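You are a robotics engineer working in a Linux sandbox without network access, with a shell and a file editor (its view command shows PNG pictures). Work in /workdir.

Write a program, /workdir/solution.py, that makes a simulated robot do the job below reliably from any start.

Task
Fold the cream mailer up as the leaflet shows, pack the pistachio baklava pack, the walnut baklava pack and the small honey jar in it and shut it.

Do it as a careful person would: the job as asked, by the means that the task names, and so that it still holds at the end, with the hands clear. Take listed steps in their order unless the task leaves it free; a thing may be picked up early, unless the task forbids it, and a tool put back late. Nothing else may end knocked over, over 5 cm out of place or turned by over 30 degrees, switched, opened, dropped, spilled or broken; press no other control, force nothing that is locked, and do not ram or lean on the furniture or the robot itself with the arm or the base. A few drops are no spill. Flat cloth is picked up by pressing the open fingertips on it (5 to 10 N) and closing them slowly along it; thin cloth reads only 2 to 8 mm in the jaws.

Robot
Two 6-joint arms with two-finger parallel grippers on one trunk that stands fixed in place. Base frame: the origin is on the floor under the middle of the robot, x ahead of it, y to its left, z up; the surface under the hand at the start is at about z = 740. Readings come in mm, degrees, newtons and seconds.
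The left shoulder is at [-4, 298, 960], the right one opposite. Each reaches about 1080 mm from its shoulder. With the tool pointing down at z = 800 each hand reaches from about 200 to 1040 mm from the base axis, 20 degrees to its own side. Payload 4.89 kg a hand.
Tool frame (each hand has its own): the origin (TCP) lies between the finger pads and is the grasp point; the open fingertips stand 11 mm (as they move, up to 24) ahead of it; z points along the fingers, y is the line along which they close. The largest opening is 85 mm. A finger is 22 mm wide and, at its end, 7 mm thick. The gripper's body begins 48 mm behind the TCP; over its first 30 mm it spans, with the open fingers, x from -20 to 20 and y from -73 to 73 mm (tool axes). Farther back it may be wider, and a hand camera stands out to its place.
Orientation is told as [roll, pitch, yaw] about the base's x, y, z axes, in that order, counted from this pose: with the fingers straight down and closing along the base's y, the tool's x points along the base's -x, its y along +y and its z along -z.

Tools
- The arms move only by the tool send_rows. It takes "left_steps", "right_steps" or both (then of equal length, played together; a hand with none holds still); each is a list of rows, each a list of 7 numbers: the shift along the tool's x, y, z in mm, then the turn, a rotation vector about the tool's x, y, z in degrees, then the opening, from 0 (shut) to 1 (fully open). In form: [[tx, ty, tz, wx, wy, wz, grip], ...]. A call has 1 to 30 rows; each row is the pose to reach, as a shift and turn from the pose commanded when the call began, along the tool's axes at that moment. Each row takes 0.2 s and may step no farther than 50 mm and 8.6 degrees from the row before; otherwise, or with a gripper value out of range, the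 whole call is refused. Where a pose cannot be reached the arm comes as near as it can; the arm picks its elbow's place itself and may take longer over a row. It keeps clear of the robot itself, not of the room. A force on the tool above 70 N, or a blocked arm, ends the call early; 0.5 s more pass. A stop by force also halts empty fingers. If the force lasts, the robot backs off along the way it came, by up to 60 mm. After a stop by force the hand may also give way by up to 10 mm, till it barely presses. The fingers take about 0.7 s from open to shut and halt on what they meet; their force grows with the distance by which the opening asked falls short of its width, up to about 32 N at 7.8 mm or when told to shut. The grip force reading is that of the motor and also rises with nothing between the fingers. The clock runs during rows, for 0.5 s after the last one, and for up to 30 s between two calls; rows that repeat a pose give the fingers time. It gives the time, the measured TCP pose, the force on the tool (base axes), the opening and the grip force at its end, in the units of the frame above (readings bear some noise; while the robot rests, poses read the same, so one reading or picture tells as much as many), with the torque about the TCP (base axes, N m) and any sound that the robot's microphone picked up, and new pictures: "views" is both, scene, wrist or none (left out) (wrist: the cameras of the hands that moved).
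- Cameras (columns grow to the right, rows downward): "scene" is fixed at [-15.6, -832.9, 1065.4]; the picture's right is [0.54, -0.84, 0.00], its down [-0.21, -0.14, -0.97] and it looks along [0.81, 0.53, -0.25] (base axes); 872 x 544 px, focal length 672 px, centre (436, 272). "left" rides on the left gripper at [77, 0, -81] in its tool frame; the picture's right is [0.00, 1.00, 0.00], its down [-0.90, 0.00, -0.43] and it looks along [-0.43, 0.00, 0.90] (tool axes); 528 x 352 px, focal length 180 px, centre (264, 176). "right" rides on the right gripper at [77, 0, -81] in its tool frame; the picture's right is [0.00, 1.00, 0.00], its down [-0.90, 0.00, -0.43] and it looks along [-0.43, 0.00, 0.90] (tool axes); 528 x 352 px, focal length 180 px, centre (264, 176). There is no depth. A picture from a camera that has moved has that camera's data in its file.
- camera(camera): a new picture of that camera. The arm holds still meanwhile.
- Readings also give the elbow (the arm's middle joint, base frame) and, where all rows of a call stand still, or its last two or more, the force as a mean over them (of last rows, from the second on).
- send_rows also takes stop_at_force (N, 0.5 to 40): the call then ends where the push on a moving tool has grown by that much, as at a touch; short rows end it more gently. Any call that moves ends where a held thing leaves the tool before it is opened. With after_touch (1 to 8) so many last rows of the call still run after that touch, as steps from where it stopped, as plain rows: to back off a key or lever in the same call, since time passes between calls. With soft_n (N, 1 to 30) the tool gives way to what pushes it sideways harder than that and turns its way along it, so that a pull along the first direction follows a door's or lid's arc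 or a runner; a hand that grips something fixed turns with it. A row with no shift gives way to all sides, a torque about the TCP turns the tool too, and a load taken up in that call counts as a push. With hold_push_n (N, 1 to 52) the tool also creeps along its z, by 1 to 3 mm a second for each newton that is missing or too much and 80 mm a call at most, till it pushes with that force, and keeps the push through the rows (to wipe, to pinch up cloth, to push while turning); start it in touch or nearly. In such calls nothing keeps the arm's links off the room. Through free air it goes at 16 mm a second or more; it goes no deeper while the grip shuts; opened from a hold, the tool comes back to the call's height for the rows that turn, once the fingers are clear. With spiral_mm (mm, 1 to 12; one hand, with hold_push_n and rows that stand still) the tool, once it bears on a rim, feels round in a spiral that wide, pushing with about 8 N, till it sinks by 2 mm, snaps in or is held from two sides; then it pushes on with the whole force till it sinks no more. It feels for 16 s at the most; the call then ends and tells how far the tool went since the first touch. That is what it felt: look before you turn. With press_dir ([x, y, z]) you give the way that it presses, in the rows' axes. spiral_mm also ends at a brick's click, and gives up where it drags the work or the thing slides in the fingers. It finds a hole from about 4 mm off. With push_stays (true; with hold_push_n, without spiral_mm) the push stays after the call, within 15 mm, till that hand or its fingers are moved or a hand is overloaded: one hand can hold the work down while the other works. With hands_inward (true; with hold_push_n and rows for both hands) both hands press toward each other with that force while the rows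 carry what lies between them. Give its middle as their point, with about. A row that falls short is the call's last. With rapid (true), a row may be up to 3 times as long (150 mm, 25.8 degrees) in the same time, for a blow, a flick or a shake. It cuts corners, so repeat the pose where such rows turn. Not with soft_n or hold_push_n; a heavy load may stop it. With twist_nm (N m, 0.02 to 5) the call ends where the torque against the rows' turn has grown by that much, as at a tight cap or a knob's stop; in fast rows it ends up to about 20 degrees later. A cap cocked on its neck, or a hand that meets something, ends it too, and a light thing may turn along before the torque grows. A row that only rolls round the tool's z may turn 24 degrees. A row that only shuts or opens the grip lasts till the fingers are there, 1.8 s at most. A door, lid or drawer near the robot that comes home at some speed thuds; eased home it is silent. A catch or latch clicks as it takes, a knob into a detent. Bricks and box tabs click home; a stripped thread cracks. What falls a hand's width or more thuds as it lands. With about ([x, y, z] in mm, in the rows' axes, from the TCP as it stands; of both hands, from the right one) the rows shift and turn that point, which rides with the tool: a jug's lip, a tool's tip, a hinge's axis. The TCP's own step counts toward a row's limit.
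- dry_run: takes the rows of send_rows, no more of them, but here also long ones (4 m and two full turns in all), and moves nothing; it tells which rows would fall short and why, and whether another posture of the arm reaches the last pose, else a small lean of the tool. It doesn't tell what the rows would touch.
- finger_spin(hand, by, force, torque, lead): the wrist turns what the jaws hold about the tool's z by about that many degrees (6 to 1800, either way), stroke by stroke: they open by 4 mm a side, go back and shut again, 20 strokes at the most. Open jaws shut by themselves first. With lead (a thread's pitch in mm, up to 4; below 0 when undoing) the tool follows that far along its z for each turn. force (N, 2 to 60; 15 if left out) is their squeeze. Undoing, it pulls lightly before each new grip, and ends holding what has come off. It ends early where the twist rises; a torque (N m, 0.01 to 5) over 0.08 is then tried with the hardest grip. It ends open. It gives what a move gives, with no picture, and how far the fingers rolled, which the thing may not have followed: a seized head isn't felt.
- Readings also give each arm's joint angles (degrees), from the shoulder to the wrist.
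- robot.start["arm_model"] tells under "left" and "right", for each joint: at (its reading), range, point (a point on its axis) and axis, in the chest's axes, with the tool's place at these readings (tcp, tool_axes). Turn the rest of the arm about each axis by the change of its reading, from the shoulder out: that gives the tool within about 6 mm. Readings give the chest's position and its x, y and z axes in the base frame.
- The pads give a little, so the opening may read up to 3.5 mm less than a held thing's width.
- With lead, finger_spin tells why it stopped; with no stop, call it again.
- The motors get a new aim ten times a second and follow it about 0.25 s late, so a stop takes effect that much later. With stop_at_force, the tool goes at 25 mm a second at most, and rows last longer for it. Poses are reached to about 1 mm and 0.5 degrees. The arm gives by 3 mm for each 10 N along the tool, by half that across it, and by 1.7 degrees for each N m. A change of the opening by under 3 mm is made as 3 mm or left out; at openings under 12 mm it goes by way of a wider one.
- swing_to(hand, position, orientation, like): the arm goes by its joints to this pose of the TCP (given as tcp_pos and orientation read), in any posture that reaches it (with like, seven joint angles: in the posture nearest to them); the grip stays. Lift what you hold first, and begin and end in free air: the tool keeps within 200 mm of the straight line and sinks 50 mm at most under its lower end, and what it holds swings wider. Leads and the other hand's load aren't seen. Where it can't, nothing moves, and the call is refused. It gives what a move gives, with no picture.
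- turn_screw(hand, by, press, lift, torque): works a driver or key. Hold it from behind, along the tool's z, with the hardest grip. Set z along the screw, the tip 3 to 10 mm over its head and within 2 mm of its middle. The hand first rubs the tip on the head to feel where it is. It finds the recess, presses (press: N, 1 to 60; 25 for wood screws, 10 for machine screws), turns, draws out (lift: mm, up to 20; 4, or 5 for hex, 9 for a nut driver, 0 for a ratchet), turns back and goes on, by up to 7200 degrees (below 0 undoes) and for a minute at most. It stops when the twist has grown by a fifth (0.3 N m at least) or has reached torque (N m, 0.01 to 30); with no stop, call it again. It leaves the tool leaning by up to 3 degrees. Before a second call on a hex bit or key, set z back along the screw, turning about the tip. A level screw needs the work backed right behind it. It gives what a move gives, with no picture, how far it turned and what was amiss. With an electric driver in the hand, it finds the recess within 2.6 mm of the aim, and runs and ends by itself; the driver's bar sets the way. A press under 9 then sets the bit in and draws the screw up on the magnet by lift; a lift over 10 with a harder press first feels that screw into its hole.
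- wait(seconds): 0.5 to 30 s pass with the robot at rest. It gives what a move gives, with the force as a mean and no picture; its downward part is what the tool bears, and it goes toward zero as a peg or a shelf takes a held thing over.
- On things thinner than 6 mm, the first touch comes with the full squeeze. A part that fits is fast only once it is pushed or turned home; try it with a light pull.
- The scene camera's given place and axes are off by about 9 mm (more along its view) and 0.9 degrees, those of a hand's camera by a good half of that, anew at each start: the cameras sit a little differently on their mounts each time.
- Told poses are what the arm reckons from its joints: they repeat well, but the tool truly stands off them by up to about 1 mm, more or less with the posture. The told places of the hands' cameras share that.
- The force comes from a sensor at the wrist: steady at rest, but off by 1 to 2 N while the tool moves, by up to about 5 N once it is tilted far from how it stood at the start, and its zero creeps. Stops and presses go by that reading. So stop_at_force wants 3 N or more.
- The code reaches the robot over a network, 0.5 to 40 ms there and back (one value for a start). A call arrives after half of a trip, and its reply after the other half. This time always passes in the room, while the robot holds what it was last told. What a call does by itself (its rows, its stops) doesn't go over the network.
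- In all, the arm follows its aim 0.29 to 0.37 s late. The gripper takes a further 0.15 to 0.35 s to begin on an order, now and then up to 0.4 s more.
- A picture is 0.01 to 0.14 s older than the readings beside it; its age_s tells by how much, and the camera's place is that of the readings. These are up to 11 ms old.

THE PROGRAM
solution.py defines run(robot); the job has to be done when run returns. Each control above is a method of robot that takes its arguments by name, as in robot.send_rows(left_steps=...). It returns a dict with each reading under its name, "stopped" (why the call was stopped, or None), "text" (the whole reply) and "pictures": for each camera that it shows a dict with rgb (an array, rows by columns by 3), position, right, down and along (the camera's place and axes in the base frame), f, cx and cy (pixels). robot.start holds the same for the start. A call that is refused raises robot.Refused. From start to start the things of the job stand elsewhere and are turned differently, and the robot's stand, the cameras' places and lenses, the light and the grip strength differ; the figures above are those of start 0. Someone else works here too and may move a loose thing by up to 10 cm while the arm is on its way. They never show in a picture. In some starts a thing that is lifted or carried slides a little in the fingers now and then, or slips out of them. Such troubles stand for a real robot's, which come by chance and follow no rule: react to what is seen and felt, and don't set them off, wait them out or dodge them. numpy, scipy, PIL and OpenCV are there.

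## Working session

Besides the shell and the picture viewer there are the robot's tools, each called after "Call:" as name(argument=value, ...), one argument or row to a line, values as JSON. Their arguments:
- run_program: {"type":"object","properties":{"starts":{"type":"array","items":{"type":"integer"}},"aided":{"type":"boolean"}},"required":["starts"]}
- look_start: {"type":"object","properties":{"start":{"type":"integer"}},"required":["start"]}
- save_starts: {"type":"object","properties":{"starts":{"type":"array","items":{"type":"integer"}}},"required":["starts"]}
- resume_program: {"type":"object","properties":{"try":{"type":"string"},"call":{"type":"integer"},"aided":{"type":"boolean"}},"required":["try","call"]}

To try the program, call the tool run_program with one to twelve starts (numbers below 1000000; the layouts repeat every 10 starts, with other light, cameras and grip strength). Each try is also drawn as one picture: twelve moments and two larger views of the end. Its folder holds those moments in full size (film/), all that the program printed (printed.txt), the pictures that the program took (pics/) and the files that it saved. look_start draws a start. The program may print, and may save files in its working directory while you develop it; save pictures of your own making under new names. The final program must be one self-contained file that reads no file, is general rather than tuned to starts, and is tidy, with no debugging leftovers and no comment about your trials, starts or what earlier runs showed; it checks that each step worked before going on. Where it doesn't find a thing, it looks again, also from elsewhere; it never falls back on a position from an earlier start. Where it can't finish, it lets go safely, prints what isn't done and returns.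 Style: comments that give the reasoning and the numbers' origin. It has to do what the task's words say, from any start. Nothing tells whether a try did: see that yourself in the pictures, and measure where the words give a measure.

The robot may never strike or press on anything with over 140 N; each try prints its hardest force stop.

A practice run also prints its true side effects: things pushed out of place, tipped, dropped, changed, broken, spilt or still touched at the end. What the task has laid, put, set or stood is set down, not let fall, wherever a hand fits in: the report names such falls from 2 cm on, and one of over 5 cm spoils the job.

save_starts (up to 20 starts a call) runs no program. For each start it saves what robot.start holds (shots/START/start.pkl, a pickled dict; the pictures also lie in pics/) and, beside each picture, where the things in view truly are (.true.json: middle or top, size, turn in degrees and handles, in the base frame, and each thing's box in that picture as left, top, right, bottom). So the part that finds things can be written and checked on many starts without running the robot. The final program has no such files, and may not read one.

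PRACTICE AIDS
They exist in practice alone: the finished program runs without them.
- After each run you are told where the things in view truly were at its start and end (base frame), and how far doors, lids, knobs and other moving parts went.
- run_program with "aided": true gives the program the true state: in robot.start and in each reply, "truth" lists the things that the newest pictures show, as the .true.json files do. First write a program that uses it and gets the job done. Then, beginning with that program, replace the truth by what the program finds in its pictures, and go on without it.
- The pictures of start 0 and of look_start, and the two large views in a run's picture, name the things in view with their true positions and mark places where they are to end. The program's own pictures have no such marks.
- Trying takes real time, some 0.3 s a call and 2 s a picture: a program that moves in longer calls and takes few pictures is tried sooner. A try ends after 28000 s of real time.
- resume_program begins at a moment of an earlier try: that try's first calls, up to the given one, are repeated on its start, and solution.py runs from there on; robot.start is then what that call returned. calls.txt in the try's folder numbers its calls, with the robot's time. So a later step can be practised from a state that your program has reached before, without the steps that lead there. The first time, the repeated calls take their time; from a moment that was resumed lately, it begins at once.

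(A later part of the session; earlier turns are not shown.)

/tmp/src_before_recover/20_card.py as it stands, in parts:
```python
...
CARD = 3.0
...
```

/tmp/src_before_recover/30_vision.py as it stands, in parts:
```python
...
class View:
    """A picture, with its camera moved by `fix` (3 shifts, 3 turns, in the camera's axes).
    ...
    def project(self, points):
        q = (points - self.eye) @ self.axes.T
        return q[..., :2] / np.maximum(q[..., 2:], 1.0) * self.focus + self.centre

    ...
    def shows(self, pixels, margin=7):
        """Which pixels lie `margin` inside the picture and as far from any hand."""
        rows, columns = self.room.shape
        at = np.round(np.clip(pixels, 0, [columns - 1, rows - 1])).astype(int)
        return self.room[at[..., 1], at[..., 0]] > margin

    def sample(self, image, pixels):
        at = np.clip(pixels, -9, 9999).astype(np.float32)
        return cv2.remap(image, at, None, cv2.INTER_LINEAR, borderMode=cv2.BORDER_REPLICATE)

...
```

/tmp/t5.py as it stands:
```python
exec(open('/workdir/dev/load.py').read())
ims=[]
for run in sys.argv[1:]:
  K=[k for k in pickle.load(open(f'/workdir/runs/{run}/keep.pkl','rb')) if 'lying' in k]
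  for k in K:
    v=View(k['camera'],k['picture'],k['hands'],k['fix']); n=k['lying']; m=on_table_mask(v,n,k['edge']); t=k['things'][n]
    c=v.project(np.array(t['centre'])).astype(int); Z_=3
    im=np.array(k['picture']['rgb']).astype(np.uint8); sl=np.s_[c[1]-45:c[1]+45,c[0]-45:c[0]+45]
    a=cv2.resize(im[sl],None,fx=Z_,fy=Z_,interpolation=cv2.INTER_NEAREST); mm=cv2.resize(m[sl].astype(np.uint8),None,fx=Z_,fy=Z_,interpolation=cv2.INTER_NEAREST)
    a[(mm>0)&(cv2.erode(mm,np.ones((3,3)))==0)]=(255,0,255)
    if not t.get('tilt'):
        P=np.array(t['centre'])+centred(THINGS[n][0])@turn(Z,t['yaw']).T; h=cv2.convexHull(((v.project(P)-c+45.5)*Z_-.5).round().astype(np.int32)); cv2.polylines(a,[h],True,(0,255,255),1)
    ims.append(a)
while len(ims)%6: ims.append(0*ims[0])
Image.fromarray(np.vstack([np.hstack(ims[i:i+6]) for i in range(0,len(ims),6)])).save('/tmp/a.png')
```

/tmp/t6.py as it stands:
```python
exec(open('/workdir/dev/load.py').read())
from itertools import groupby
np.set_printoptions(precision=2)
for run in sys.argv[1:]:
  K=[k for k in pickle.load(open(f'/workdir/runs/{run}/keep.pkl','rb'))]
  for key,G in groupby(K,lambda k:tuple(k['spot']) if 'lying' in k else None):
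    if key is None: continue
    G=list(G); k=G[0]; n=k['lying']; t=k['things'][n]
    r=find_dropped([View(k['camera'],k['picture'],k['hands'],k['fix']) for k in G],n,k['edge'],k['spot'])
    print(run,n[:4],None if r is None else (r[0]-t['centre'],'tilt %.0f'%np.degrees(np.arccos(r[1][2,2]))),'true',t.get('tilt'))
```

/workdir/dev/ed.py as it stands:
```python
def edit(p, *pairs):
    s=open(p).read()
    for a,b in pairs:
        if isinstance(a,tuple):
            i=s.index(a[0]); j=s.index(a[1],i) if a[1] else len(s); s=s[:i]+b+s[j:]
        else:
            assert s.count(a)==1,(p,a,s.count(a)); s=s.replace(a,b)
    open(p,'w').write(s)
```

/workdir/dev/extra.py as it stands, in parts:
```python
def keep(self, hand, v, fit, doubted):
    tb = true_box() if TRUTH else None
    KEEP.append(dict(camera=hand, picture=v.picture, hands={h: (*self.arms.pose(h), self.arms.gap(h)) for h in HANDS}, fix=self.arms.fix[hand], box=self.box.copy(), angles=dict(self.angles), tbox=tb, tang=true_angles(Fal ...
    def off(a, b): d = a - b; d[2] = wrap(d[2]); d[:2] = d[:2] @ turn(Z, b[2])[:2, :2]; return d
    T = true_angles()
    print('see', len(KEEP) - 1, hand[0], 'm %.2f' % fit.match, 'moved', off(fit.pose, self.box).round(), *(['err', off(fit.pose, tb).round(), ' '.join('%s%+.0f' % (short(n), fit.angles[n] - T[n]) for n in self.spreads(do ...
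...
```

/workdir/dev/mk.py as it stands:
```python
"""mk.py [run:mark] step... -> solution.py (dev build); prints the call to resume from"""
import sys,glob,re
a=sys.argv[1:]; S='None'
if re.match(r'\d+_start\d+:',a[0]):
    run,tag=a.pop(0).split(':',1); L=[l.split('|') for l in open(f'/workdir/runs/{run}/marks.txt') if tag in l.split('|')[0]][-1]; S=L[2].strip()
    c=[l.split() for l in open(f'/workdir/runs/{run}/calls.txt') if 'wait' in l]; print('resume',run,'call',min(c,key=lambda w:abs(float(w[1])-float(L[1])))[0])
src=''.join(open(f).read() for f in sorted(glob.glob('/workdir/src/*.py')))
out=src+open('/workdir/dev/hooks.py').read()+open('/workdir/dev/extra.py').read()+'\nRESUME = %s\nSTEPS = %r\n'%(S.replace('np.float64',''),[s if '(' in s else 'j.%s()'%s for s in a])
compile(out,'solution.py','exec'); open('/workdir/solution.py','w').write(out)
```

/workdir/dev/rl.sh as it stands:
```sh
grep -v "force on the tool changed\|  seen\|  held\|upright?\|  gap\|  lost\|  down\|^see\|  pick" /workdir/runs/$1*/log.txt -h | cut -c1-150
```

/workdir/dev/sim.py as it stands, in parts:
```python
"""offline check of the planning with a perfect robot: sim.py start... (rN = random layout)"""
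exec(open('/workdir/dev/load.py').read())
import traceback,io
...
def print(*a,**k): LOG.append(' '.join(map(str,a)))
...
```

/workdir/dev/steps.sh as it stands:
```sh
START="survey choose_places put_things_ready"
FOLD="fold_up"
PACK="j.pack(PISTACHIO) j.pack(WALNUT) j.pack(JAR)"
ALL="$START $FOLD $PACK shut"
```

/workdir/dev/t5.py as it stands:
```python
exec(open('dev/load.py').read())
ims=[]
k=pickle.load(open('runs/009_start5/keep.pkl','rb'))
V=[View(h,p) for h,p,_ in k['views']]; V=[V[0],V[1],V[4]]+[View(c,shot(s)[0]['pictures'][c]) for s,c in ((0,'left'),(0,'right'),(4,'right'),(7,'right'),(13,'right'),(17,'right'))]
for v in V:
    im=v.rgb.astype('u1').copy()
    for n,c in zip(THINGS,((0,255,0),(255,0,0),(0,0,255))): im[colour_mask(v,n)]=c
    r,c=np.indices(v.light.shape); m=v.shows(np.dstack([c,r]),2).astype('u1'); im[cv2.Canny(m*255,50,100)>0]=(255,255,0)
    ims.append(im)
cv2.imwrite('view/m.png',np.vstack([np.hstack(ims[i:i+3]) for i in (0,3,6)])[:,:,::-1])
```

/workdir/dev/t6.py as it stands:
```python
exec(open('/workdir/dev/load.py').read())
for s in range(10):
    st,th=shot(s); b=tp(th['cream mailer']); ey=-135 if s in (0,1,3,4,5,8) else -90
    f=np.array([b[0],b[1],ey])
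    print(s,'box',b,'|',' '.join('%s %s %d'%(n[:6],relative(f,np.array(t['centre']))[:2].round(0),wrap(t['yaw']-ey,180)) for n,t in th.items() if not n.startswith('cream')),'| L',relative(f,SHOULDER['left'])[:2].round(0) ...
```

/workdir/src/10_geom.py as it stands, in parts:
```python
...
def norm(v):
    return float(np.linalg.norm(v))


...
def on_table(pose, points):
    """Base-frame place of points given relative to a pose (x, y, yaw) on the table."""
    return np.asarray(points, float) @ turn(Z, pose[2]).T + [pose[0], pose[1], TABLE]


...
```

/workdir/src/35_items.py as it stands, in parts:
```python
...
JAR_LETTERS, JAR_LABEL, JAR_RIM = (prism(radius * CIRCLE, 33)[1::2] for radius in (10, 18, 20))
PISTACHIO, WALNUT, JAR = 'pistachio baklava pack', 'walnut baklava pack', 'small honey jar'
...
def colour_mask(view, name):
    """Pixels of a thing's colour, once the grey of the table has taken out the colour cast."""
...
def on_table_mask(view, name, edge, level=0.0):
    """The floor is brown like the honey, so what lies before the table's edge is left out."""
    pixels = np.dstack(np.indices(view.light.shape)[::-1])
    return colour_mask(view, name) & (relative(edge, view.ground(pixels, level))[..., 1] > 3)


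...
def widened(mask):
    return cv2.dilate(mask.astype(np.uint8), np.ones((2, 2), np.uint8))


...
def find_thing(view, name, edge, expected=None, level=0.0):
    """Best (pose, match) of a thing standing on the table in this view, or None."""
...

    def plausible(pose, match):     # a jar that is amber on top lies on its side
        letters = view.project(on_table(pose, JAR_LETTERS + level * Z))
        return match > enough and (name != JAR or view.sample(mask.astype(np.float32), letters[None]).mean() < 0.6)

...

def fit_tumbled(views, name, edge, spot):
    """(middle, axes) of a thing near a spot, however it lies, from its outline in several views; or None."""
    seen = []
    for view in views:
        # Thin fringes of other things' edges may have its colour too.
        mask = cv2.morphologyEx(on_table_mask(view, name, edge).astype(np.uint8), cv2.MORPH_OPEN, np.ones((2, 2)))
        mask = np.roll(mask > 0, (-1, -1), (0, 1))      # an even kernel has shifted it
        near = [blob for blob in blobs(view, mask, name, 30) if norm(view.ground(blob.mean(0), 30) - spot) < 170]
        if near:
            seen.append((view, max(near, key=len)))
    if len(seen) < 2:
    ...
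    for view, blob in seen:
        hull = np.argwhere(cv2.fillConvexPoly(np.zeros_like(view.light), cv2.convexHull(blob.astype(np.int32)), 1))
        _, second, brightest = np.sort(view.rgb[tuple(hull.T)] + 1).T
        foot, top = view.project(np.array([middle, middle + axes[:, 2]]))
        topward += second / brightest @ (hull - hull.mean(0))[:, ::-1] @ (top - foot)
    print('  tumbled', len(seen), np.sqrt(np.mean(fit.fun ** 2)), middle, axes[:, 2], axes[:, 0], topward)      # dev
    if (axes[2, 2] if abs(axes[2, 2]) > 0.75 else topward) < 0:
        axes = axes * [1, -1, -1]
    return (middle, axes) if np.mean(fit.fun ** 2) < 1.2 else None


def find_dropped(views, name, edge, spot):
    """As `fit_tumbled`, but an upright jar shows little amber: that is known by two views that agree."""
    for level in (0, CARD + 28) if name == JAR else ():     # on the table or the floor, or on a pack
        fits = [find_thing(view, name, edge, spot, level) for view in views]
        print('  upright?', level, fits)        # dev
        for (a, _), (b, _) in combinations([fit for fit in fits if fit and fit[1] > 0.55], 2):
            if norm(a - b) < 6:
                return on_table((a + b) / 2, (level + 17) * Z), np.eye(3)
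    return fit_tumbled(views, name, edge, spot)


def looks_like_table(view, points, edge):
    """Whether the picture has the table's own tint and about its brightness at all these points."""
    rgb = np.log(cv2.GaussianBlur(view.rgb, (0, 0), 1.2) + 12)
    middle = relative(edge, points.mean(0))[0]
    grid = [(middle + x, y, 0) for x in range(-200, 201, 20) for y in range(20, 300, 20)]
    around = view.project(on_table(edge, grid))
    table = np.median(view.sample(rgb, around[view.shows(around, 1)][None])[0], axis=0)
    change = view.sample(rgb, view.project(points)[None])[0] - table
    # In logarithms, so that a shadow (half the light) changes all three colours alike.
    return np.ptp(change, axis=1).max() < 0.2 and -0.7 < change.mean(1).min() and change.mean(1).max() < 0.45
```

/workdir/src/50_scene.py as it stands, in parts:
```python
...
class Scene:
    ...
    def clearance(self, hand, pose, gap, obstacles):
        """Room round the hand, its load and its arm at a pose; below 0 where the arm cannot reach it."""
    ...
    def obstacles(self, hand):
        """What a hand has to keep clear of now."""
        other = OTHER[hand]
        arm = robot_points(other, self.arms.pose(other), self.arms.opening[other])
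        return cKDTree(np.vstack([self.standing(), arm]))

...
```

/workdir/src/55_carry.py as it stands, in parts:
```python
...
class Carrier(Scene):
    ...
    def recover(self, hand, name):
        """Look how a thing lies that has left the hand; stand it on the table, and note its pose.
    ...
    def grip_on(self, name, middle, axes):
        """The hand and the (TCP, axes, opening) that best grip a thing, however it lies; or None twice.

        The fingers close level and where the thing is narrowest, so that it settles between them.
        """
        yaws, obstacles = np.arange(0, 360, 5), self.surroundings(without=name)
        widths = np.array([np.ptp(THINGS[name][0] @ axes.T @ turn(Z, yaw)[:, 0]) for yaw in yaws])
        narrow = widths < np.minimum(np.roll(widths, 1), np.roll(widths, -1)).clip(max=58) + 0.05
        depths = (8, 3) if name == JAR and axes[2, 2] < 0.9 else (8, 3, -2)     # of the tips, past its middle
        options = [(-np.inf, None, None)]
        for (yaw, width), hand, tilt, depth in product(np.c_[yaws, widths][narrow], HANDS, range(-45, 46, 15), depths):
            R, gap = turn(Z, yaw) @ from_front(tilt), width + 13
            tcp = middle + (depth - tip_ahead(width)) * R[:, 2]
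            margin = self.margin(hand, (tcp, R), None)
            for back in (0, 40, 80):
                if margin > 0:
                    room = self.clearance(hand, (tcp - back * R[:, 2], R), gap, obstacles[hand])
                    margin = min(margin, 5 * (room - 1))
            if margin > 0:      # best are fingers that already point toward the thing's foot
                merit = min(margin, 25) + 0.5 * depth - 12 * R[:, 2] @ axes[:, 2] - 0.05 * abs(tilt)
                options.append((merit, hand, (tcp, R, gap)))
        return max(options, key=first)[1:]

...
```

```bash
cd /workdir; cat > /tmp/t8.py <<'E'
exec(open('/workdir/dev/load.py').read())
out=[]
for f in sorted(glob.glob('/workdir/runs/0[6-9]*/keep.pkl')):
    S=[]
    for k in pickle.load(open(f,'rb')):
        t=(k.get('things') or {}).get(JAR)
        if not t or t.get('tilt') or k.get('held')==JAR or 'edge' not in k: continue
        v=View(k['camera'],k['picture'],k['hands'],k['fix']); P=v.project(np.array(t['centre'])+JAR_LETTERS-16.5*Z)
        if not v.shows(P,4).all() or norm(v.eye-t['centre'])>600: continue
        S.append(v.sample(on_table_mask(v,JAR,k['edge']).astype(np.float32),P[None]).mean())
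    if S: out.append('%s:%d:%.2f'%(f.split('/')[3].replace('_start','/'),len(S),max(S)))
print(' '.join(out))
E
python3 /tmp/t8.py
```

```text
061/29:28:0.06 061/30:16:0.88 061/31:12:1.00 061/32:1:0.00 063/32:6:0.46 063/34:19:1.00 063/35:21:0.90 063/37:24:0.05 063/38:21:0.14 063/39:26:0.23 064/37:10:0.00 065/37:3:0.00 067/42:1:0.00 068/42:3:0.00 075/42:3:0.00 076/42:3:0.00 077/31:7:0.00 079/48:4:0.77 081/48:3:0.00 082/45:20:0.11 082/46:22:0.21 082/50:8:0.00 082/52:22:0.61 082/53:11:0.99 084/50:12:0.46 084/52:26:0.04 084/54:20:0.68 084/56:27:0.50 084/59:3:0.00 087/54:22:0.00 088/54:4:0.00 089/51:12:0.75 089/55:25:0.91 089/57:27:0.28 089/58:20:0.74 089/59:24:0.00 089/62:6:0.28 090/57:4:0.00 091/54:21:0.00 092/54:7:0.00 093/54:3:0.00 094/54:26:0.00
```

```bash
cd /workdir; cat > /tmp/t8.py <<'E'
exec(open('/workdir/dev/load.py').read())
ims=[]
for f in sorted(glob.glob('/workdir/runs/0[6-9]*/keep.pkl')):
    n=0
    for k in pickle.load(open(f,'rb')):
        t=(k.get('things') or {}).get(JAR)
        if not t or t.get('tilt') or k.get('held')==JAR or 'edge' not in k: continue
        v=View(k['camera'],k['picture'],k['hands'],k['fix']); P=v.project(np.array(t['centre'])+JAR_LETTERS-16.5*Z)
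        if not v.shows(P,4).all() or norm(v.eye-t['centre'])>600: continue
        s=v.sample(on_table_mask(v,JAR,k['edge']).astype(np.float32),P[None]).mean()
        if s>.45 and n<3:
            n+=1; c=P.mean(0).astype(int)+20; im=np.pad(np.array(k['picture']['rgb']).astype(np.uint8),((20,20),(20,20),(0,0)))[c[1]-20:c[1]+20,c[0]-20:c[0]+20]
            im=cv2.resize(im,None,fx=3,fy=3,interpolation=cv2.INTER_NEAREST); cv2.putText(im,'%s %.1f %s'%(f.split('start')[1][:2],s,'in'*('inside' in k)),(2,12),0,.4,(0,255,255)); ims.append(im)
while len(ims)%10: ims.append(0*ims[0])
Image.fromarray(np.vstack([np.hstack(ims[i:i+10]) for i in range(0,len(ims),10)])).save('/tmp/a.png')
E
python3 /tmp/t8.py
```

```text
(no output)
```

View /tmp/a.png

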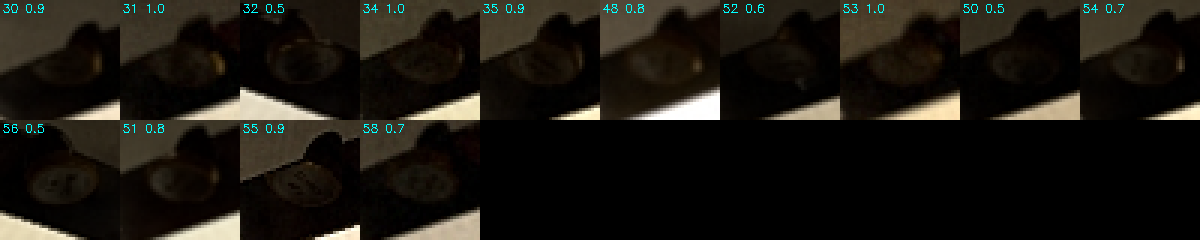

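```bash
cd /workdir; python3 - <<'E'
exec(open('dev/ed.py').read())
edit('src/35_items.py',
(("\n    def plausible(pose, match):","\n\ndef fit_tumbled"),"    return max((fit for fit in fits if fit[1] > enough), key=last, default=None)\n"),
(("def find_dropped(","def looks_like_table"),
'''def find_dropped(views, name, edge, spot):
    """As `fit_tumbled`, but an upright jar shows little amber: that is known by two views that agree."""
    for level in (0, CARD + 28) if name == JAR else ():     # on the table or the floor, or on a pack
        poses = []
        for view in views:
            pose, match = find_thing(view, name, edge, spot, level) or (spot, 0)
            top = view.project(on_table(pose, JAR_LETTERS + level * Z))
            if match > 0.55 and view.sample(widened(colour_mask(view, name)), top[None]).mean() < 0.7:
                poses.append(pose)      # amber on top, it would be lying on its side
        print('  upright?', level, poses)        # dev
        for a, b in combinations(poses, 2):
            if norm(a - b) < 6:
                return on_table((a + b) / 2, (level + 17) * Z), np.eye(3)
    return fit_tumbled(views, name, edge, spot)


'''))
E
python3 /tmp/t6.py 091_start54 094_start54 | grep "smal"; cut -d'|' -f1,2 runs/094_start54/marks.txt; . dev/steps.sh; python3 dev/mk.py '094_start54:j.pack(WALNUT)' 'drop2(j,s=[(21,-10,115),(94,-10,115)])' 'j.pack(JAR)' 'tell(j)'
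```

```text
091_start54 smal (array([ 0.09, -0.83,  1.  ]), 'tilt 0') true 0
094_start54 smal (array([ 0.25, -0.84, -0.48]), 'tilt 90') true 89
094_start54 smal (array([ 1.13, -0.69, -3.58]), 'tilt 90') true 89
094_start54 smal (array([ 0.88, -0.34, -4.19]), 'tilt 90') true 89
drop2(j,p=[(82,-9,110),(98,-9,110)],w=[(-22,-9,110),(-80,-9,110,0,0,60)],s=[(21,-10,115),(94,-10,115)])|489.4
j.pack(PISTACHIO)|752.8
j.pack(WALNUT)|975.7
resume 094_start54 call 442
```

Call:
resume_program(
  try="094_start54",
  call=442,
  aided=true,
)

```text
start 54: the program ran to its end; ended at 1206 s after 108 calls; force stops 0; side effects: walnut baklava pack was let fall 5 cm into its place; picture: runs/095_start54/film.png
truly, at the start (base frame, mm): cream mailer middle [747.0, -294.0, 741.0], turned -159.0 degrees; pistachio baklava pack middle [946.0, -121.0, 754.0], turned 64.0 degrees; cream mailer inside top [748.0, -298.0, 743.0], turned -159.0 degrees; walnut baklava pack middle [1064.0, -195.0, 754.0], turned 4.0 degrees; small honey jar middle [574.0, -590.0, 756.0], turned 45.0 degrees; cream mailer front wall middle [716.0, -213.0, 741.0], turned to 0.0 degrees (shut 90.0, open 0.0); cream mailer left front ear middle [823.0, -173.0, 741.0], turned to -0.0 degrees (shut 90.0, open 0.0); cream mailer right front ear middle [609.0, -255.0, 741.0], turned to -0.0 degrees (shut 90.0, open 0.0); cream mailer right lid wing middle [711.0, -493.0, 741.0], turned to 0.0 degrees (shut 90.0, open 0.0); cream mailer right back ear middle [670.0, -415.0, 741.0], turned to 0.0 degrees (shut 90.0, open 0.0); cream mailer right inner wall middle [568.0, -363.0, 741.0], turned to 0.0 degrees (shut 90.0, open 0.0); cream mailer right wall top middle [599.0, -351.0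, 741.0], turned to 0.0 degrees (shut 90.0, open 0.0); cream mailer right outer wall middle [631.0, -339.0, 741.0], turned to -0.0 degrees (shut 90.0, open 0.0); cream mailer left outer wall middle [862.0, -250.0, 741.0], turned to -0.0 degrees (shut 90.0, open 0.0); cream mailer left wall top middle [894.0, -238.0, 741.0], turned to 0.0 degrees (shut 90.0, open 0.0); cream mailer lid middle [808.0, -455.0, 741.0], turned to -0.0 degrees (shut 90.0, open 0.0)
truly, at the end (base frame, mm): cream mailer middle [698.0, -314.0, 741.0], turned -104.0 degrees; pistachio baklava pack middle [708.0, -267.0, 757.0], turned -14.0 degrees; cream mailer inside top [702.0, -315.0, 743.0], turned -104.0 degrees; walnut baklava pack middle [697.0, -310.0, 757.0], turned -14.0 degrees; small honey jar middle [677.0, -358.0, 759.0], turned 117.0 degrees; cream mailer tuck flap middle [777.0, -334.0, 937.0], turned to -0.0 degrees (shut 90.0, open 0.0); cream mailer lid middle [762.0, -330.0, 857.0], turned to -9.9 degrees (shut 90.0, open 0.0); cream mailer right lid wing middle [734.0, -431.0, 858.0], turned to 7.9 degrees (shut 90.0, open 0.0); cream mailer right wall top middle [676.0, -402.0, 802.0], turned to 90.6 degrees (shut 90.0, open 0.0); cream mailer left lid wing middle [788.0, -229.0, 857.0], turned to 0.0 degrees (shut 90.0, open 0.0); cream mailer front wall middle [643.0, -300.0, 772.0], turned to 89.7 degrees (shut 90.0, open 0.0); cream mailer left wall top middle [719.0, -226.0, 802.0], turned to 92.6 degrees (shut 90.0, open 0.0); cream mailer right inner wall middle [677.0, -398.0, 772.0], turned to 88.7 degrees (shut 90.0, open 0.0); cream mailer right outer wall middle [675.0, -405.0, 772.0], turned to 89.5 degrees (shut 90.0, open 0.0); cream mailer back wall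 middle [753.0, -328.0, 772.0], turned to 89.6 degrees (shut 90.0, open 0.0); cream mailer left inner wall middle [719.0, -230.0, 772.0], turned to 86.8 degrees (shut 90.0, open 0.0)
truly, parts that move: cream mailer front wall turns from 90 (shut) to 0 (open) degrees: 0 at the start, 0 to 89.7 on the way, 89.7 at the end; cream mailer left front ear turns from 90 (shut) to 0 (open) degrees: -0 at the start, -0 to 90 on the way, 89.5 at the end; cream mailer right front ear turns from 90 (shut) to 0 (open) degrees: -0 at the start, -0 to -0 on the way, -0 at the end; cream mailer right lid wing turns from 90 (shut) to 0 (open) degrees: 0 at the start, 0 to 7.9 on the way, 7.9 at the end; cream mailer right back ear turns from 90 (shut) to 0 (open) degrees: 0 at the start, 0 to 0 on the way, 0 at the end; cream mailer right inner wall turns from 90 (shut) to 0 (open) degrees: 0 at the start, 0 to 88.7 on the way, 88.7 at the end; cream mailer right wall top turns from 90 (shut) to 0 (open) degrees: 0 at the start, 0 to 92.1 on the way, 90.6 at the end; cream mailer right outer wall turns from 90 (shut) to 0 (open) degrees: -0 at the start, -0 to 89.6 on the way, 89.5 at the end
```

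```bash
cd /workdir; sh dev/rl.sh 095
```

```text
== drop2(j,s=[(21,-10,115),(94,-10,115)]) 975.7
  DROP small honey jar [ 21. -10. 115.] height 74.06688091592537
  tumbled 3 0.6368570005447171 [ 673.7 -368.2  763.9] [ 0.2  1.  -0. ] [-0.9  0.2 -0.3] -350.3713643229429
  lying 1 3 smal (array([ 58. , -10. ,  23.9]), 'tilt 90') true [ 56.7 -10.   24. ] 89
  grip on right (array([ 0.,  0., -1.]), array([-0., -1.,  0.]), np.float64(56.0899174415529))
  gripped 41.2 56.0899174415529 [0.1 0.  0.3]
  righted 18.91259505545563 89.69489983935287 [190.3  -9.4  34.8]
  lying 6 3 smal (array([183.3, -15.8,  17. ]), 'tilt 0') true [181.8 -15.8  16. ] 0
  DROP small honey jar [ 94. -10. 115.] height 73.72852720037145
  tumbled 3 0.984586543064354 [ 660.2 -417.4  765.9] [-0.2 -1.   0. ] [ 0.2 -0.1 -1. ] 339.75265584150395
  lying 10 3 smal (array([109.1, -11.5,  25.9]), 'tilt 89') true [111.4 -10.1  21. ] 90
  grip on right (array([-0.7,  0. , -0.7]), array([0., 1., 0.]), np.float64(55.89928408438577))
  gripped 41.2 55.89928408438577 [ 0.4 -0.1  0.3]
  righted 19.62268211907952 44.1149145215345 [185.8 -28.6  25.2]
  lying 15 3 smal (array([182.7,  -9.7,  17. ]), 'tilt 0') true [181.9  -9.3  16. ] 0
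  inside 20 smal ('0.71', array([48.6, -7.8])) true [47.8 -9.7 19. ]
== j.pack(JAR) 1201.0
TRUE [ 698. -314. -104.] tuck=-0.0 lid=-9.9 wR=7.9 tR=90.6 wL=0.0 front=89.7 tL=92.6 iR=88.7 oR=89.5 back=89.6 iL=86.8 feL=89.5 oL=89.6 [('pist', arra
== tell(j) 1204.7
```

```bash
cd /workdir
python3 dev/mk.py '089_start59:j.pack(WALNUT)' 'j.pack(JAR)' 'shut'; for i in 0 1 2 3 4 5 6 7 8 9; do echo $i; done | OMP_NUM_THREADS=1 xargs -P 2 -n 1 python3 dev/sim.py | grep -v "^     " | cut -c1-230
```

```text
resume 089_start59 call 265
1 ok cpu 36 plan 2.2 side 1 fold [ 627. -282. -135.] pack 116.0 30 draws 0 {'reach': 9, 'spin': 38, 'q5': (12, 'shut/lower_lid/leave_wing'), 'q6': 26, 'stray': -131, 'arm-arm': 42, 'arm-hand': 52} 
0 ok cpu 37 plan 2.2 side 1 fold [ 626. -283. -135.] pack 116.0 30 draws 1 {'reach': 6, 'spin': 37, 'q5': (12, 'shut/lower_lid/leave_wing'), 'q6': 26, 'stray': -87, 'arm-arm': 42, 'arm-hand': 52} 
2 ok cpu 39 plan 2.1 side -1 fold [694. 137. -90.] pack 101.0 0 draws 0 {'reach': 33, 'spin': 40, 'q5': 25, 'q6': 37, 'stray': -143, 'arm-arm': 42, 'arm-hand': 52} 
3 ok cpu 46 plan 2.5 side 1 fold [ 625. -284. -135.] pack 116.0 30 draws 1 {'reach': 16, 'spin': 37, 'q5': (11, 'shut/lower_lid/leave_wing'), 'q6': 26, 'stray': -112, 'arm-arm': 42, 'arm-hand': 52} 
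4 ok cpu 41 plan 2.0 side 1 fold [ 625. -285. -135.] pack 116.0 30 draws 0 {'reach': 11, 'spin': 37, 'q5': (11, 'shut/lower_lid/leave_wing'), 'q6': 26, 'stray': -181, 'arm-arm': 42, 'arm-hand': 52} 
5 ok cpu 43 plan 2.3 side 1 fold [ 637. -272. -135.] pack 116.0 30 draws 0 {'reach': 16, 'spin': 37, 'q5': (11, 'shut/lower_lid/leave_wing'), 'q6': 25, 'stray': -145, 'arm-arm': 42, 'arm-hand': 52} 
6 ok cpu 29 plan 2.2 side -1 fold [694. 158. -90.] pack 101.0 0 draws 0 {'reach': 33, 'spin': 38, 'q5': 27, 'q6': 38, 'stray': -167, 'arm-arm': 42, 'arm-hand': 52} 
7 ok cpu 37 plan 2.5 side -1 fold [643. 199. -90.] pack 101.0 0 draws 0 {'reach': 18, 'spin': 35, 'q5': 21, 'q6': 41, 'stray': -55, 'arm-arm': 42, 'arm-hand': 52} 
8 ok cpu 41 plan 2.0 side 1 fold [ 629. -280. -135.] pack 116.0 30 draws 0 {'reach': 9, 'spin': 38, 'q5': (12, 'shut/lower_lid/leave_wing'), 'q6': 26, 'stray': -170, 'arm-arm': 42, 'arm-hand': 52} 
9 ok cpu 39 plan 3.5 side -1 fold [643. 251. -90.] pack 102.0 0 draws 0 {'reach': 24, 'spin': 31, 'q5': 19, 'q6': 43, 'stray': -14, 'arm-arm': 42, 'arm-hand': 46} 
```

Call:
resume_program(
  try="089_start59",
  call=265,
  aided=true,
)

```text
start 59: the program ran to its end; ended at 752 s after 50 calls; force stops 0; side effects: gift box front is still touched; gift honey is still touched; picture: runs/096_start59/film.png
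truly, at the start (base frame, mm): cream mailer middle [746.0, 281.0, 741.0], turned -82.0 degrees; pistachio baklava pack middle [931.0, 489.0, 754.0], turned 4.0 degrees; cream mailer inside top [750.0, 281.0, 743.0], turned -82.0 degrees; walnut baklava pack middle [735.0, 563.0, 754.0], turned 151.0 degrees; small honey jar middle [735.0, 10.0, 756.0], turned -177.0 degrees; cream mailer right front ear middle [677.0, 155.0, 741.0], turned to -0.0 degrees (shut 90.0, open 0.0); cream mailer right inner wall middle [772.0, 92.0, 741.0], turned to 0.0 degrees (shut 90.0, open 0.0); cream mailer right wall top middle [767.0, 125.0, 741.0], turned to 0.0 degrees (shut 90.0, open 0.0); cream mailer right outer wall middle [763.0, 158.0, 741.0], turned to -0.0 degrees (shut 90.0, open 0.0); cream mailer front wall middle [660.0, 269.0, 741.0], turned to 0.0 degrees (shut 90.0, open 0.0); cream mailer left front ear middle [645.0, 383.0, 741.0], turned to -0.0 degrees (shut 90.0, open 0.0); cream mailer left inner wall middle [719.0, 470.0, 741.0], turned to 0.0 degrees (shut 90.0, open 0.0); cream mailer left wall top middle [724.0, 437.0, 741.0], turned to 0.0 degrees (shut 90.0, open 0.0); cream mailer right back ear middle [846.0, 179.0, 741.0], turned to 0.0 degrees (shut 90.0, open 0.0); cream mailer left outer wall middle [728.0, 404.0, 741.0], turned to -0.0 degrees (shut 90.0, open 0.0); cream mailer back wall middle [832.0, 293.0, 741.0], turned to -0.0 degrees (shut 90.0, open 0.0)
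truly, at the end (base frame, mm): cream mailer middle [780.0, 4.0, 843.0], turned 180.0 degrees; pistachio baklava pack middle [746.0, 14.0, 788.0], turned -88.0 degrees; cream mailer inside top [779.0, 0.0, 844.0], turned 180.0 degrees; walnut baklava pack middle [759.0, 14.0, 830.0], turned 92.0 degrees; small honey jar middle [713.0, 38.0, 801.0], turned 20.0 degrees; cream mailer right wall top middle [695.0, 2.0, 776.0], turned to 93.1 degrees (shut 90.0, open 0.0); cream mailer right inner wall middle [724.0, 3.0, 770.0], turned to 87.0 degrees (shut 90.0, open 0.0); cream mailer right outer wall middle [722.0, 3.0, 764.0], turned to 89.6 degrees (shut 90.0, open 0.0); cream mailer front wall middle [749.0, 60.0, 853.0], turned to 88.7 degrees (shut 90.0, open 0.0); cream mailer back wall middle [752.0, -54.0, 852.0], turned to 89.5 degrees (shut 90.0, open 0.0); cream mailer right lid wing middle [640.0, -66.0, 778.0], turned to -1.0 degrees (shut 90.0, open 0.0); cream mailer lid middle [672.0, -66.0, 878.0], turned to -9.0 degrees (shut 90.0, open 0.0); cream mailer left wall top middle [749.0, 2.0, 948.0], turned to 88.1 degrees (shut 90.0, open 0.0); cream mailer left outer wall middle [779.0, 2.0, 942.0], turned to 89.5 degrees (shut 90.0, open 0.0); cream mailer left back ear middle [780.0, -29.0, 938.0], turned to 89.5 degrees (shut 90.0, open 0.0); cream mailer tuck flap middle [596.0, -82.0, 902.0], turned to -0.0 degrees (shut 90.0, open 0.0)
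truly, parts that move: cream mailer right front ear turns from 90 (shut) to 0 (open) degrees: -0 at the start, -27.9 to 164.3 on the way, 89.5 at the end; cream mailer right inner wall turns from 90 (shut) to 0 (open) degrees: 0 at the start, 0 to 100.9 on the way, 87 at the end; cream mailer right wall top turns from 90 (shut) to 0 (open) degrees: 0 at the start, 0 to 98.9 on the way, 93.1 at the end; cream mailer right outer wall turns from 90 (shut) to 0 (open) degrees: -0 at the start, -0 to 90.4 on the way, 89.6 at the end; cream mailer front wall turns from 90 (shut) to 0 (open) degrees: 0 at the start, 0 to 147 on the way, 88.7 at the end; cream mailer left front ear turns from 90 (shut) to 0 (open) degrees: -0 at the start, -27.9 to 163.7 on the way, 89.5 at the end; cream mailer left inner wall turns from 90 (shut) to 0 (open) degrees: 0 at the start, 0 to 110.4 on the way, 91.2 at the end; cream mailer left wall top turns from 90 (shut) to 0 (open) degrees: 0 at the start, -0.1 to 99.1 on the way, 88.1 at the end
TROUBLE j.pack(JAR) the left hand does not get where it should
Traceback (most recent call last):
  File "solution.py", line 2487, in run
    try: job.clear_hand(hand)
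         ~~~~~~~~~~~~~~^^^^^^
  File "solution.py", line 2370, in clear_hand
    self.set_down(hand, self.carried, *self.origin)
    ~~~~~~~~~~~~~^^^^^^^^^^^^^^^^^^^^^^^^^^^^^^^^^^
  File "solution.py", line 1757, in set_down
    raise Trouble(f'the {name} finds no place to stand')
<run_path>.Trouble: the small honey jar finds no place to stand
```

```bash
cd /workdir; cut -c1-150 runs/096*/log.txt | head -40
```

```text
  pick small honey jar left 68.20093067049889 [ 0.  0. -1.]
  seen (array([681.3, -69.8,   0. ]), np.float64(0.734331654682275)) [ 0.3 -0.2  0. ]
  gap 35.2 0.1
  upright? 0 [array([ 688.6, -140.1,    0. ]), array([ 688.2, -139.9,    0. ]), array([ 688.6, -140.4,    0. ])]
  lying 0 3 smal (array([378.8, -23.8,  17. ]), 'tilt 0') true [378.8 -22.1  16. ] 0
  pick small honey jar left 67.1393808454749 [ 0.  0. -1.]
  seen (array([ 689.4, -141. ,    0. ]), np.float64(0.7216065740090821)) [ 1.7 -0.2  0. ]
  gap 41.5 20.6
   ! stopped in row 16 (left hand): the held thing left the tool; the commanded pose is now the measured one
  lost small honey jar
  down [-10.9 -65.   78.8] [-0.5  0.   0.6]
see 3 l m 0.54 moved [-0. -0.  0.] err [ 1. -1.  0.]  | lid=-9 wL=8 tL=88 front=89 tR=93 iL=91 feL=90 oL=90 back=89
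  upright? 0 []
  upright? 31.0 []
  tumbled 3 1.0757046461231197 [676.5 188.1 793.4] [ 0.  -1.  -0.1] [ 0.5  0.1 -0.9] -328.4474111992918
  lying 4 3 smal (array([ 50.6, -35.4,  53.4]), 'tilt 86') true [ 50.8 -32.9  52. ] 89
  grip on left (array([ 0.7, -0. , -0.7]), array([-0., -1.,  0.]), np.float64(55.17536964264209))
  gripped 44.4 55.17536964264209 [-0.5  0.2  0.4]
  righted 17.821564120025926 40.86751645808037 [200.   -9.3  22.3]
TROUBLE j.pack(JAR) the left hand does not get where it should
  held 7 off (tool) [ 1.8 -1.7  2.1] tilt 16
   ! stopped in row 6 (left hand): the force on the tool changed by as much as was asked; the commanded pose now lies on the row's line, as far along 
  down [-1.3 -0.9 25.4] [0.6 1.7 1.6]
Traceback (most recent call last):
  File "solution.py", line 2487, in run
    try: job.clear_hand(hand)
         ~~~~~~~~~~~~~~^^^^^^
  File "solution.py", line 2370, in clear_hand
    self.set_down(hand, self.carried, *self.origin)
    ~~~~~~~~~~~~~^^^^^^^^^^^^^^^^^^^^^^^^^^^^^^^^^^
  File "solution.py", line 1757, in set_down
    raise Trouble(f'the {name} finds no place to stand')
<run_path>.Trouble: the small honey jar finds no place to stand
```

```bash
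cd /workdir; python3 - <<'E'
exec(open('dev/ed.py').read())
edit('src/55_carry.py',
("""            for back in (0, 40, 80):
                if margin > 0:
                    room = self.clearance(hand, (tcp - back * R[:, 2], R), gap, obstacles[hand])
""","""            for back, opening in ((0, gap), (0, width), (40, gap), (80, gap)):      # nor may a wall get pinched
                if margin > 0:
                    room = self.clearance(hand, (tcp - back * R[:, 2], R), opening, obstacles[hand])
"""))
edit('src/35_items.py',("np.mean(fit.fun ** 2) < 1.2","np.mean(fit.fun ** 2) < 2"))
E
python3 dev/mk.py '089_start59:j.pack(WALNUT)' 'j.pack(JAR)' 'shut'
```

```text
resume 089_start59 call 265
```

Call:
resume_program(
  try="089_start59",
  call=265,
  aided=true,
)

```text
start 59: the program ran to its end; ended at 848 s after 90 calls; force stops 0; side effects: none; picture: runs/097_start59/film.png
truly, at the start (base frame, mm): cream mailer middle [746.0, 281.0, 741.0], turned -82.0 degrees; pistachio baklava pack middle [931.0, 489.0, 754.0], turned 4.0 degrees; cream mailer inside top [750.0, 281.0, 743.0], turned -82.0 degrees; walnut baklava pack middle [735.0, 563.0, 754.0], turned 151.0 degrees; small honey jar middle [735.0, 10.0, 756.0], turned -177.0 degrees; cream mailer right front ear middle [677.0, 155.0, 741.0], turned to -0.0 degrees (shut 90.0, open 0.0); cream mailer right inner wall middle [772.0, 92.0, 741.0], turned to 0.0 degrees (shut 90.0, open 0.0); cream mailer right wall top middle [767.0, 125.0, 741.0], turned to 0.0 degrees (shut 90.0, open 0.0); cream mailer right outer wall middle [763.0, 158.0, 741.0], turned to -0.0 degrees (shut 90.0, open 0.0); cream mailer front wall middle [660.0, 269.0, 741.0], turned to 0.0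 degrees (shut 90.0, open 0.0); cream mailer left front ear middle [645.0, 383.0, 741.0], turned to -0.0 degrees (shut 90.0, open 0.0); cream mailer left inner wall middle [719.0, 470.0, 741.0], turned to 0.0 degrees (shut 90.0, open 0.0); cream mailer left wall top middle [724.0, 437.0, 741.0], turned to 0.0 degrees (shut 90.0, open 0.0); cream mailer right back ear middle [846.0, 179.0, 741.0], turned to 0.0 degrees (shut 90.0, open 0.0); cream mailer left outer wall middle [728.0, 404.0, 741.0], turned to -0.0 degrees (shut 90.0, open 0.0); cream mailer back wall middle [832.0, 293.0, 741.0], turned to -0.0 degrees (shut 90.0, open 0.0)
truly, at the end (base frame, mm): cream mailer middle [720.0, 239.0, 741.0], turned -89.0 degrees; cream mailer front wall middle [663.0, 237.0, 772.0], turned to 89.5 degrees (shut 90.0, open 0.0); cream mailer tuck flap middle [666.0, 238.0, 771.0], turned to 88.1 degrees (shut 90.0, open 0.0); cream mailer left wall top middle [718.0, 329.0, 803.0], turned to 88.1 degrees (shut 90.0, open 0.0); cream mailer lid middle [721.0, 239.0, 800.0], turned to 91.5 degrees (shut 90.0, open 0.0); cream mailer left lid wing middle [719.0, 321.0, 778.0], turned to 89.0 degrees (shut 90.0, open 0.0); cream mailer left inner wall middle [718.0, 325.0, 773.0], turned to 91.3 degrees (shut 90.0, open 0.0); cream mailer left outer wall middle [718.0, 332.0, 772.0], turned to 89.5 degrees (shut 90.0, open 0.0); cream mailer right wall top middle [722.0, 149.0, 802.0], turned to 92.9 degrees (shut 90.0, open 0.0); cream mailer right lid wing middle [723.0, 157.0, 778.0], turned to 89.0 degrees (shut 90.0, open 0.0); cream mailer right inner wall middle [722.0, 152.0, 772.0], turned to 86.4 degrees (shut 90.0, open 0.0); cream mailer right outer wall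 middle [722.0, 145.0, 772.0], turned to 89.6 degrees (shut 90.0, open 0.0); cream mailer back wall middle [776.0, 240.0, 772.0], turned to 90.9 degrees (shut 90.0, open 0.0)
truly, parts that move: cream mailer right front ear turns from 90 (shut) to 0 (open) degrees: -0 at the start, -0 to 89.5 on the way, 89.5 at the end; cream mailer right inner wall turns from 90 (shut) to 0 (open) degrees: 0 at the start, 0 to 86.4 on the way, 86.4 at the end; cream mailer right wall top turns from 90 (shut) to 0 (open) degrees: 0 at the start, 0 to 93.3 on the way, 92.9 at the end; cream mailer right outer wall turns from 90 (shut) to 0 (open) degrees: -0 at the start, -0 to 89.6 on the way, 89.6 at the end; cream mailer front wall turns from 90 (shut) to 0 (open) degrees: 0 at the start, 0 to 91.4 on the way, 89.5 at the end; cream mailer left front ear turns from 90 (shut) to 0 (open) degrees: -0 at the start, -0 to -0 on the way, -0 at the end; cream mailer left inner wall turns from 90 (shut) to 0 (open) degrees: 0 at the start, 0 to 91.3 on the way, 91.3 at the end; cream mailer left wall top turns from 90 (shut) to 0 (open) degrees: 0 at the start, 0 to 88.2 on the way, 88.1 at the end
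```

```bash
cd /workdir; sh dev/rl.sh 097 | head -30
```

```text
  lying 0 3 smal (array([378.4, -23.6,  17. ]), 'tilt 0') true [378.8 -22.1  16. ] 0
  inside 5 smal ('0.62', array([-47.4,  -9.3])) true [-47. -11.  19.]
== j.pack(JAR) 707.4
gripped 2.9 3.1 L 2.7 0.6 0.1 R -3.2 -1.3 0.1 | [0. 0. 0.] 2 lid=10 wL=24 wR=24 back=91 oR=90 iR=86
wings L -5.4 0.8 2.0 R 4.4 -1.1 0.6 | [ 0. -4.  0.]  lid=50 wL=93 wR=93
lowered L 0.1 -1.2 6.1 R 0.3 -1.4 -0.5 | [ 1. -5.  0.]  lid=87 wL=89 wR=89
bend L -1.1 2.9 6.9 R 2.7 -10.3 14.6 | [0. 1. 0.]  tuck=55 lid=86 front=91
== bent 772.7
toggle L -0.7 3.8 2.6 R -0.6 -4.0 -0.3 | [-1.  3.  0.]  tuck=118 lid=45 wL=88 wR=88
tucked L -0.4 2.9 1.1 R 0.2 -3.4 1.0 | [-1.  0. -2.]  tuck=113 lid=62 back=90
== j.shut() 827.9
```

```bash
cd /workdir; . dev/steps.sh; python3 dev/mk.py '089_start59:fold_up' 'drop2(j,p=[(-58,-9,110)],w=[(35,-15,110,0,0,70)],s=[(-50,-34,115,0,0,0),(62,-30,115)])' $PACK 'tell(j)'
```

```text
resume 089_start59 call 208
```

Call:
resume_program(
  try="089_start59",
  call=208,
  aided=true,
)

```text
start 59: the program ran to its end; ended at 694 s after 78 calls; force stops 0; side effects: gift pistachio is still touched; picture: runs/098_start59/film.png
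truly, at the start (base frame, mm): cream mailer middle [746.0, 281.0, 741.0], turned -82.0 degrees; pistachio baklava pack middle [931.0, 489.0, 754.0], turned 4.0 degrees; cream mailer inside top [750.0, 281.0, 743.0], turned -82.0 degrees; walnut baklava pack middle [735.0, 563.0, 754.0], turned 151.0 degrees; small honey jar middle [735.0, 10.0, 756.0], turned -177.0 degrees; cream mailer right front ear middle [677.0, 155.0, 741.0], turned to -0.0 degrees (shut 90.0, open 0.0); cream mailer right inner wall middle [772.0, 92.0, 741.0], turned to 0.0 degrees (shut 90.0, open 0.0); cream mailer right wall top middle [767.0, 125.0, 741.0], turned to 0.0 degrees (shut 90.0, open 0.0); cream mailer right outer wall middle [763.0, 158.0, 741.0], turned to -0.0 degrees (shut 90.0, open 0.0); cream mailer front wall middle [660.0, 269.0, 741.0], turned to 0.0 degrees (shut 90.0, open 0.0); cream mailer left front ear middle [645.0, 383.0, 741.0], turned to -0.0 degrees (shut 90.0, open 0.0); cream mailer left inner wall middle [719.0, 470.0, 741.0], turned to 0.0 degrees (shut 90.0, open 0.0); cream mailer left wall top middle [724.0, 437.0, 741.0], turned to 0.0 degrees (shut 90.0, open 0.0); cream mailer right back ear middle [846.0, 179.0, 741.0], turned to 0.0 degrees (shut 90.0, open 0.0); cream mailer left outer wall middle [728.0, 404.0, 741.0], turned to -0.0 degrees (shut 90.0, open 0.0); cream mailer back wall middle [832.0, 293.0, 741.0], turned to -0.0 degrees (shut 90.0, open 0.0)
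truly, at the end (base frame, mm): cream mailer middle [714.0, 252.0, 741.0], turned -90.0 degrees; pistachio baklava pack middle [714.0, 51.0, 781.0], turned -1.0 degrees; walnut baklava pack middle [735.0, 563.0, 754.0], turned 151.0 degrees; small honey jar middle [682.0, -69.0, 756.0], turned 174.0 degrees; cream mailer right wall top middle [714.0, 162.0, 802.0], turned to 93.3 degrees (shut 90.0, open 0.0); cream mailer right outer wall middle [714.0, 158.0, 772.0], turned to 89.6 degrees (shut 90.0, open 0.0); cream mailer right lid wing middle [781.0, 148.0, 857.0], turned to 0.0 degrees (shut 90.0, open 0.0); cream mailer front wall middle [657.0, 252.0, 772.0], turned to 89.5 degrees (shut 90.0, open 0.0); cream mailer back wall middle [771.0, 252.0, 772.0], turned to 89.5 degrees (shut 90.0, open 0.0); cream mailer lid middle [780.0, 252.0, 857.0], turned to -9.0 degrees (shut 90.0, open 0.0); cream mailer left inner wall middle [714.0, 338.0, 773.0], turned to 91.0 degrees (shut 90.0, open 0.0); cream mailer left wall top middle [714.0, 342.0, 803.0], turned to 88.3 degrees (shut 90.0, open 0.0); cream mailer left back ear middle [746.0, 342.0, 771.0], turned to 89.5 degrees (shut 90.0, open 0.0); cream mailer left outer wall middle [714.0, 345.0, 772.0], turned to 89.5 degrees (shut 90.0, open 0.0); cream mailer left lid wing middle [777.0, 356.0, 858.0], turned to 8.4 degrees (shut 90.0, open 0.0)
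truly, parts that move: cream mailer right front ear turns from 90 (shut) to 0 (open) degrees: -0 at the start, -27.9 to 164.3 on the way, 89.5 at the end; cream mailer right inner wall turns from 90 (shut) to 0 (open) degrees: 0 at the start, 0 to 100.9 on the way, 86.1 at the end; cream mailer right wall top turns from 90 (shut) to 0 (open) degrees: 0 at the start, 0 to 98.9 on the way, 93.3 at the end; cream mailer right outer wall turns from 90 (shut) to 0 (open) degrees: -0 at the start, -0 to 90.4 on the way, 89.6 at the end; cream mailer front wall turns from 90 (shut) to 0 (open) degrees: 0 at the start, 0 to 147 on the way, 89.5 at the end; cream mailer left front ear turns from 90 (shut) to 0 (open) degrees: -0 at the start, -27.9 to 163.7 on the way, 89.5 at the end; cream mailer left inner wall turns from 90 (shut) to 0 (open) degrees: 0 at the start, 0 to 110.4 on the way, 91 at the end; cream mailer left wall top turns from 90 (shut) to 0 (open) degrees: 0 at the start, -0.1 to 99.1 on the way, 88.3 at the end
TROUBLE j.pack(PISTACHIO) the pistachio baklava pack finds no place to stand
```

```bash
cd /workdir; sh dev/rl.sh 098 | head -50
```

```text
== drop2(j,p=[(-58,-9,110)],w=[(35,-15,110,0,0,70)],s=[(-50,-34,115,0,0,0),(62,-30,115)]) 511.8
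  DROP pistachio baklava pack [-58.  -9. 110.] height 75.35219487220309
  tumbled 3 1.1054462407000305 [707.3 197.9 764. ] [-0.1 -0.9 -0.4] [ 1.   0.  -0.3] 115.6354498525699
  lying 2 3 pist (array([52.4, -4.6, 24. ]), 'tilt 112') true [55.3 -7.9 17. ] 0
  grip on None None
  draw pistachio baklava pack right [-20.   -0.1   0. ] 19.5
  tumbled 3 1.01991369171788 [706.5 213.2 752.5] [-0.2 -1.   0.1] [ 1.  -0.2  0.2] 87.02117286812657
  lying 6 3 pist (array([37.5, -6.9, 12.5]), 'tilt 83') true [37.7 -8.4 17. ] 0
  grip on None None
  draw pistachio baklava pack right [-17.2  10.1   0. ] 19.5
  tumbled 3 0.838246197366822 [718.3 228.7 764.3] [ 0.3 -0.1  1. ] [ 1.  -0.  -0.3] -45.03674417643231
  lying 10 3 pist (array([22.6,  4.6, 24.3]), 'tilt 16') true [21.3  1.4 17. ] 0
  grip on left (array([ 0.,  0., -1.]), array([-1.,  0.,  0.]), np.float64(61.47901311288887))
  gripped 43.9 61.47901311288887 [0.5 0.7 0.6]
  righted 12.71376026563674 15.692593074442255 [200.   -4.9  26.6]
TROUBLE j.pack(PISTACHIO) the pistachio baklava pack finds no place to stand
```

```bash
cd /workdir; tail -7 runs/098*/log.txt | cut -c1-200; python3 /tmp/t5.py 098_start59
```

```text
  grip on left (array([ 0.,  0., -1.]), array([-1.,  0.,  0.]), np.float64(61.47901311288887))
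  gripped 43.9 61.47901311288887 [0.5 0.7 0.6]
  righted 12.71376026563674 15.692593074442255 [200.   -4.9  26.6]
  held 13 off (tool) [3.7 0.5 7.7] tilt 16
   ! stopped in row 7 (left hand): the force on the tool changed by as much as was asked; the commanded pose now lies on the row's line, as far along as the tool got
  down [ 0.8  0.6 24.3] [0.2 0.6 0.7]
TROUBLE j.pack(PISTACHIO) the pistachio baklava pack finds no place to stand
```

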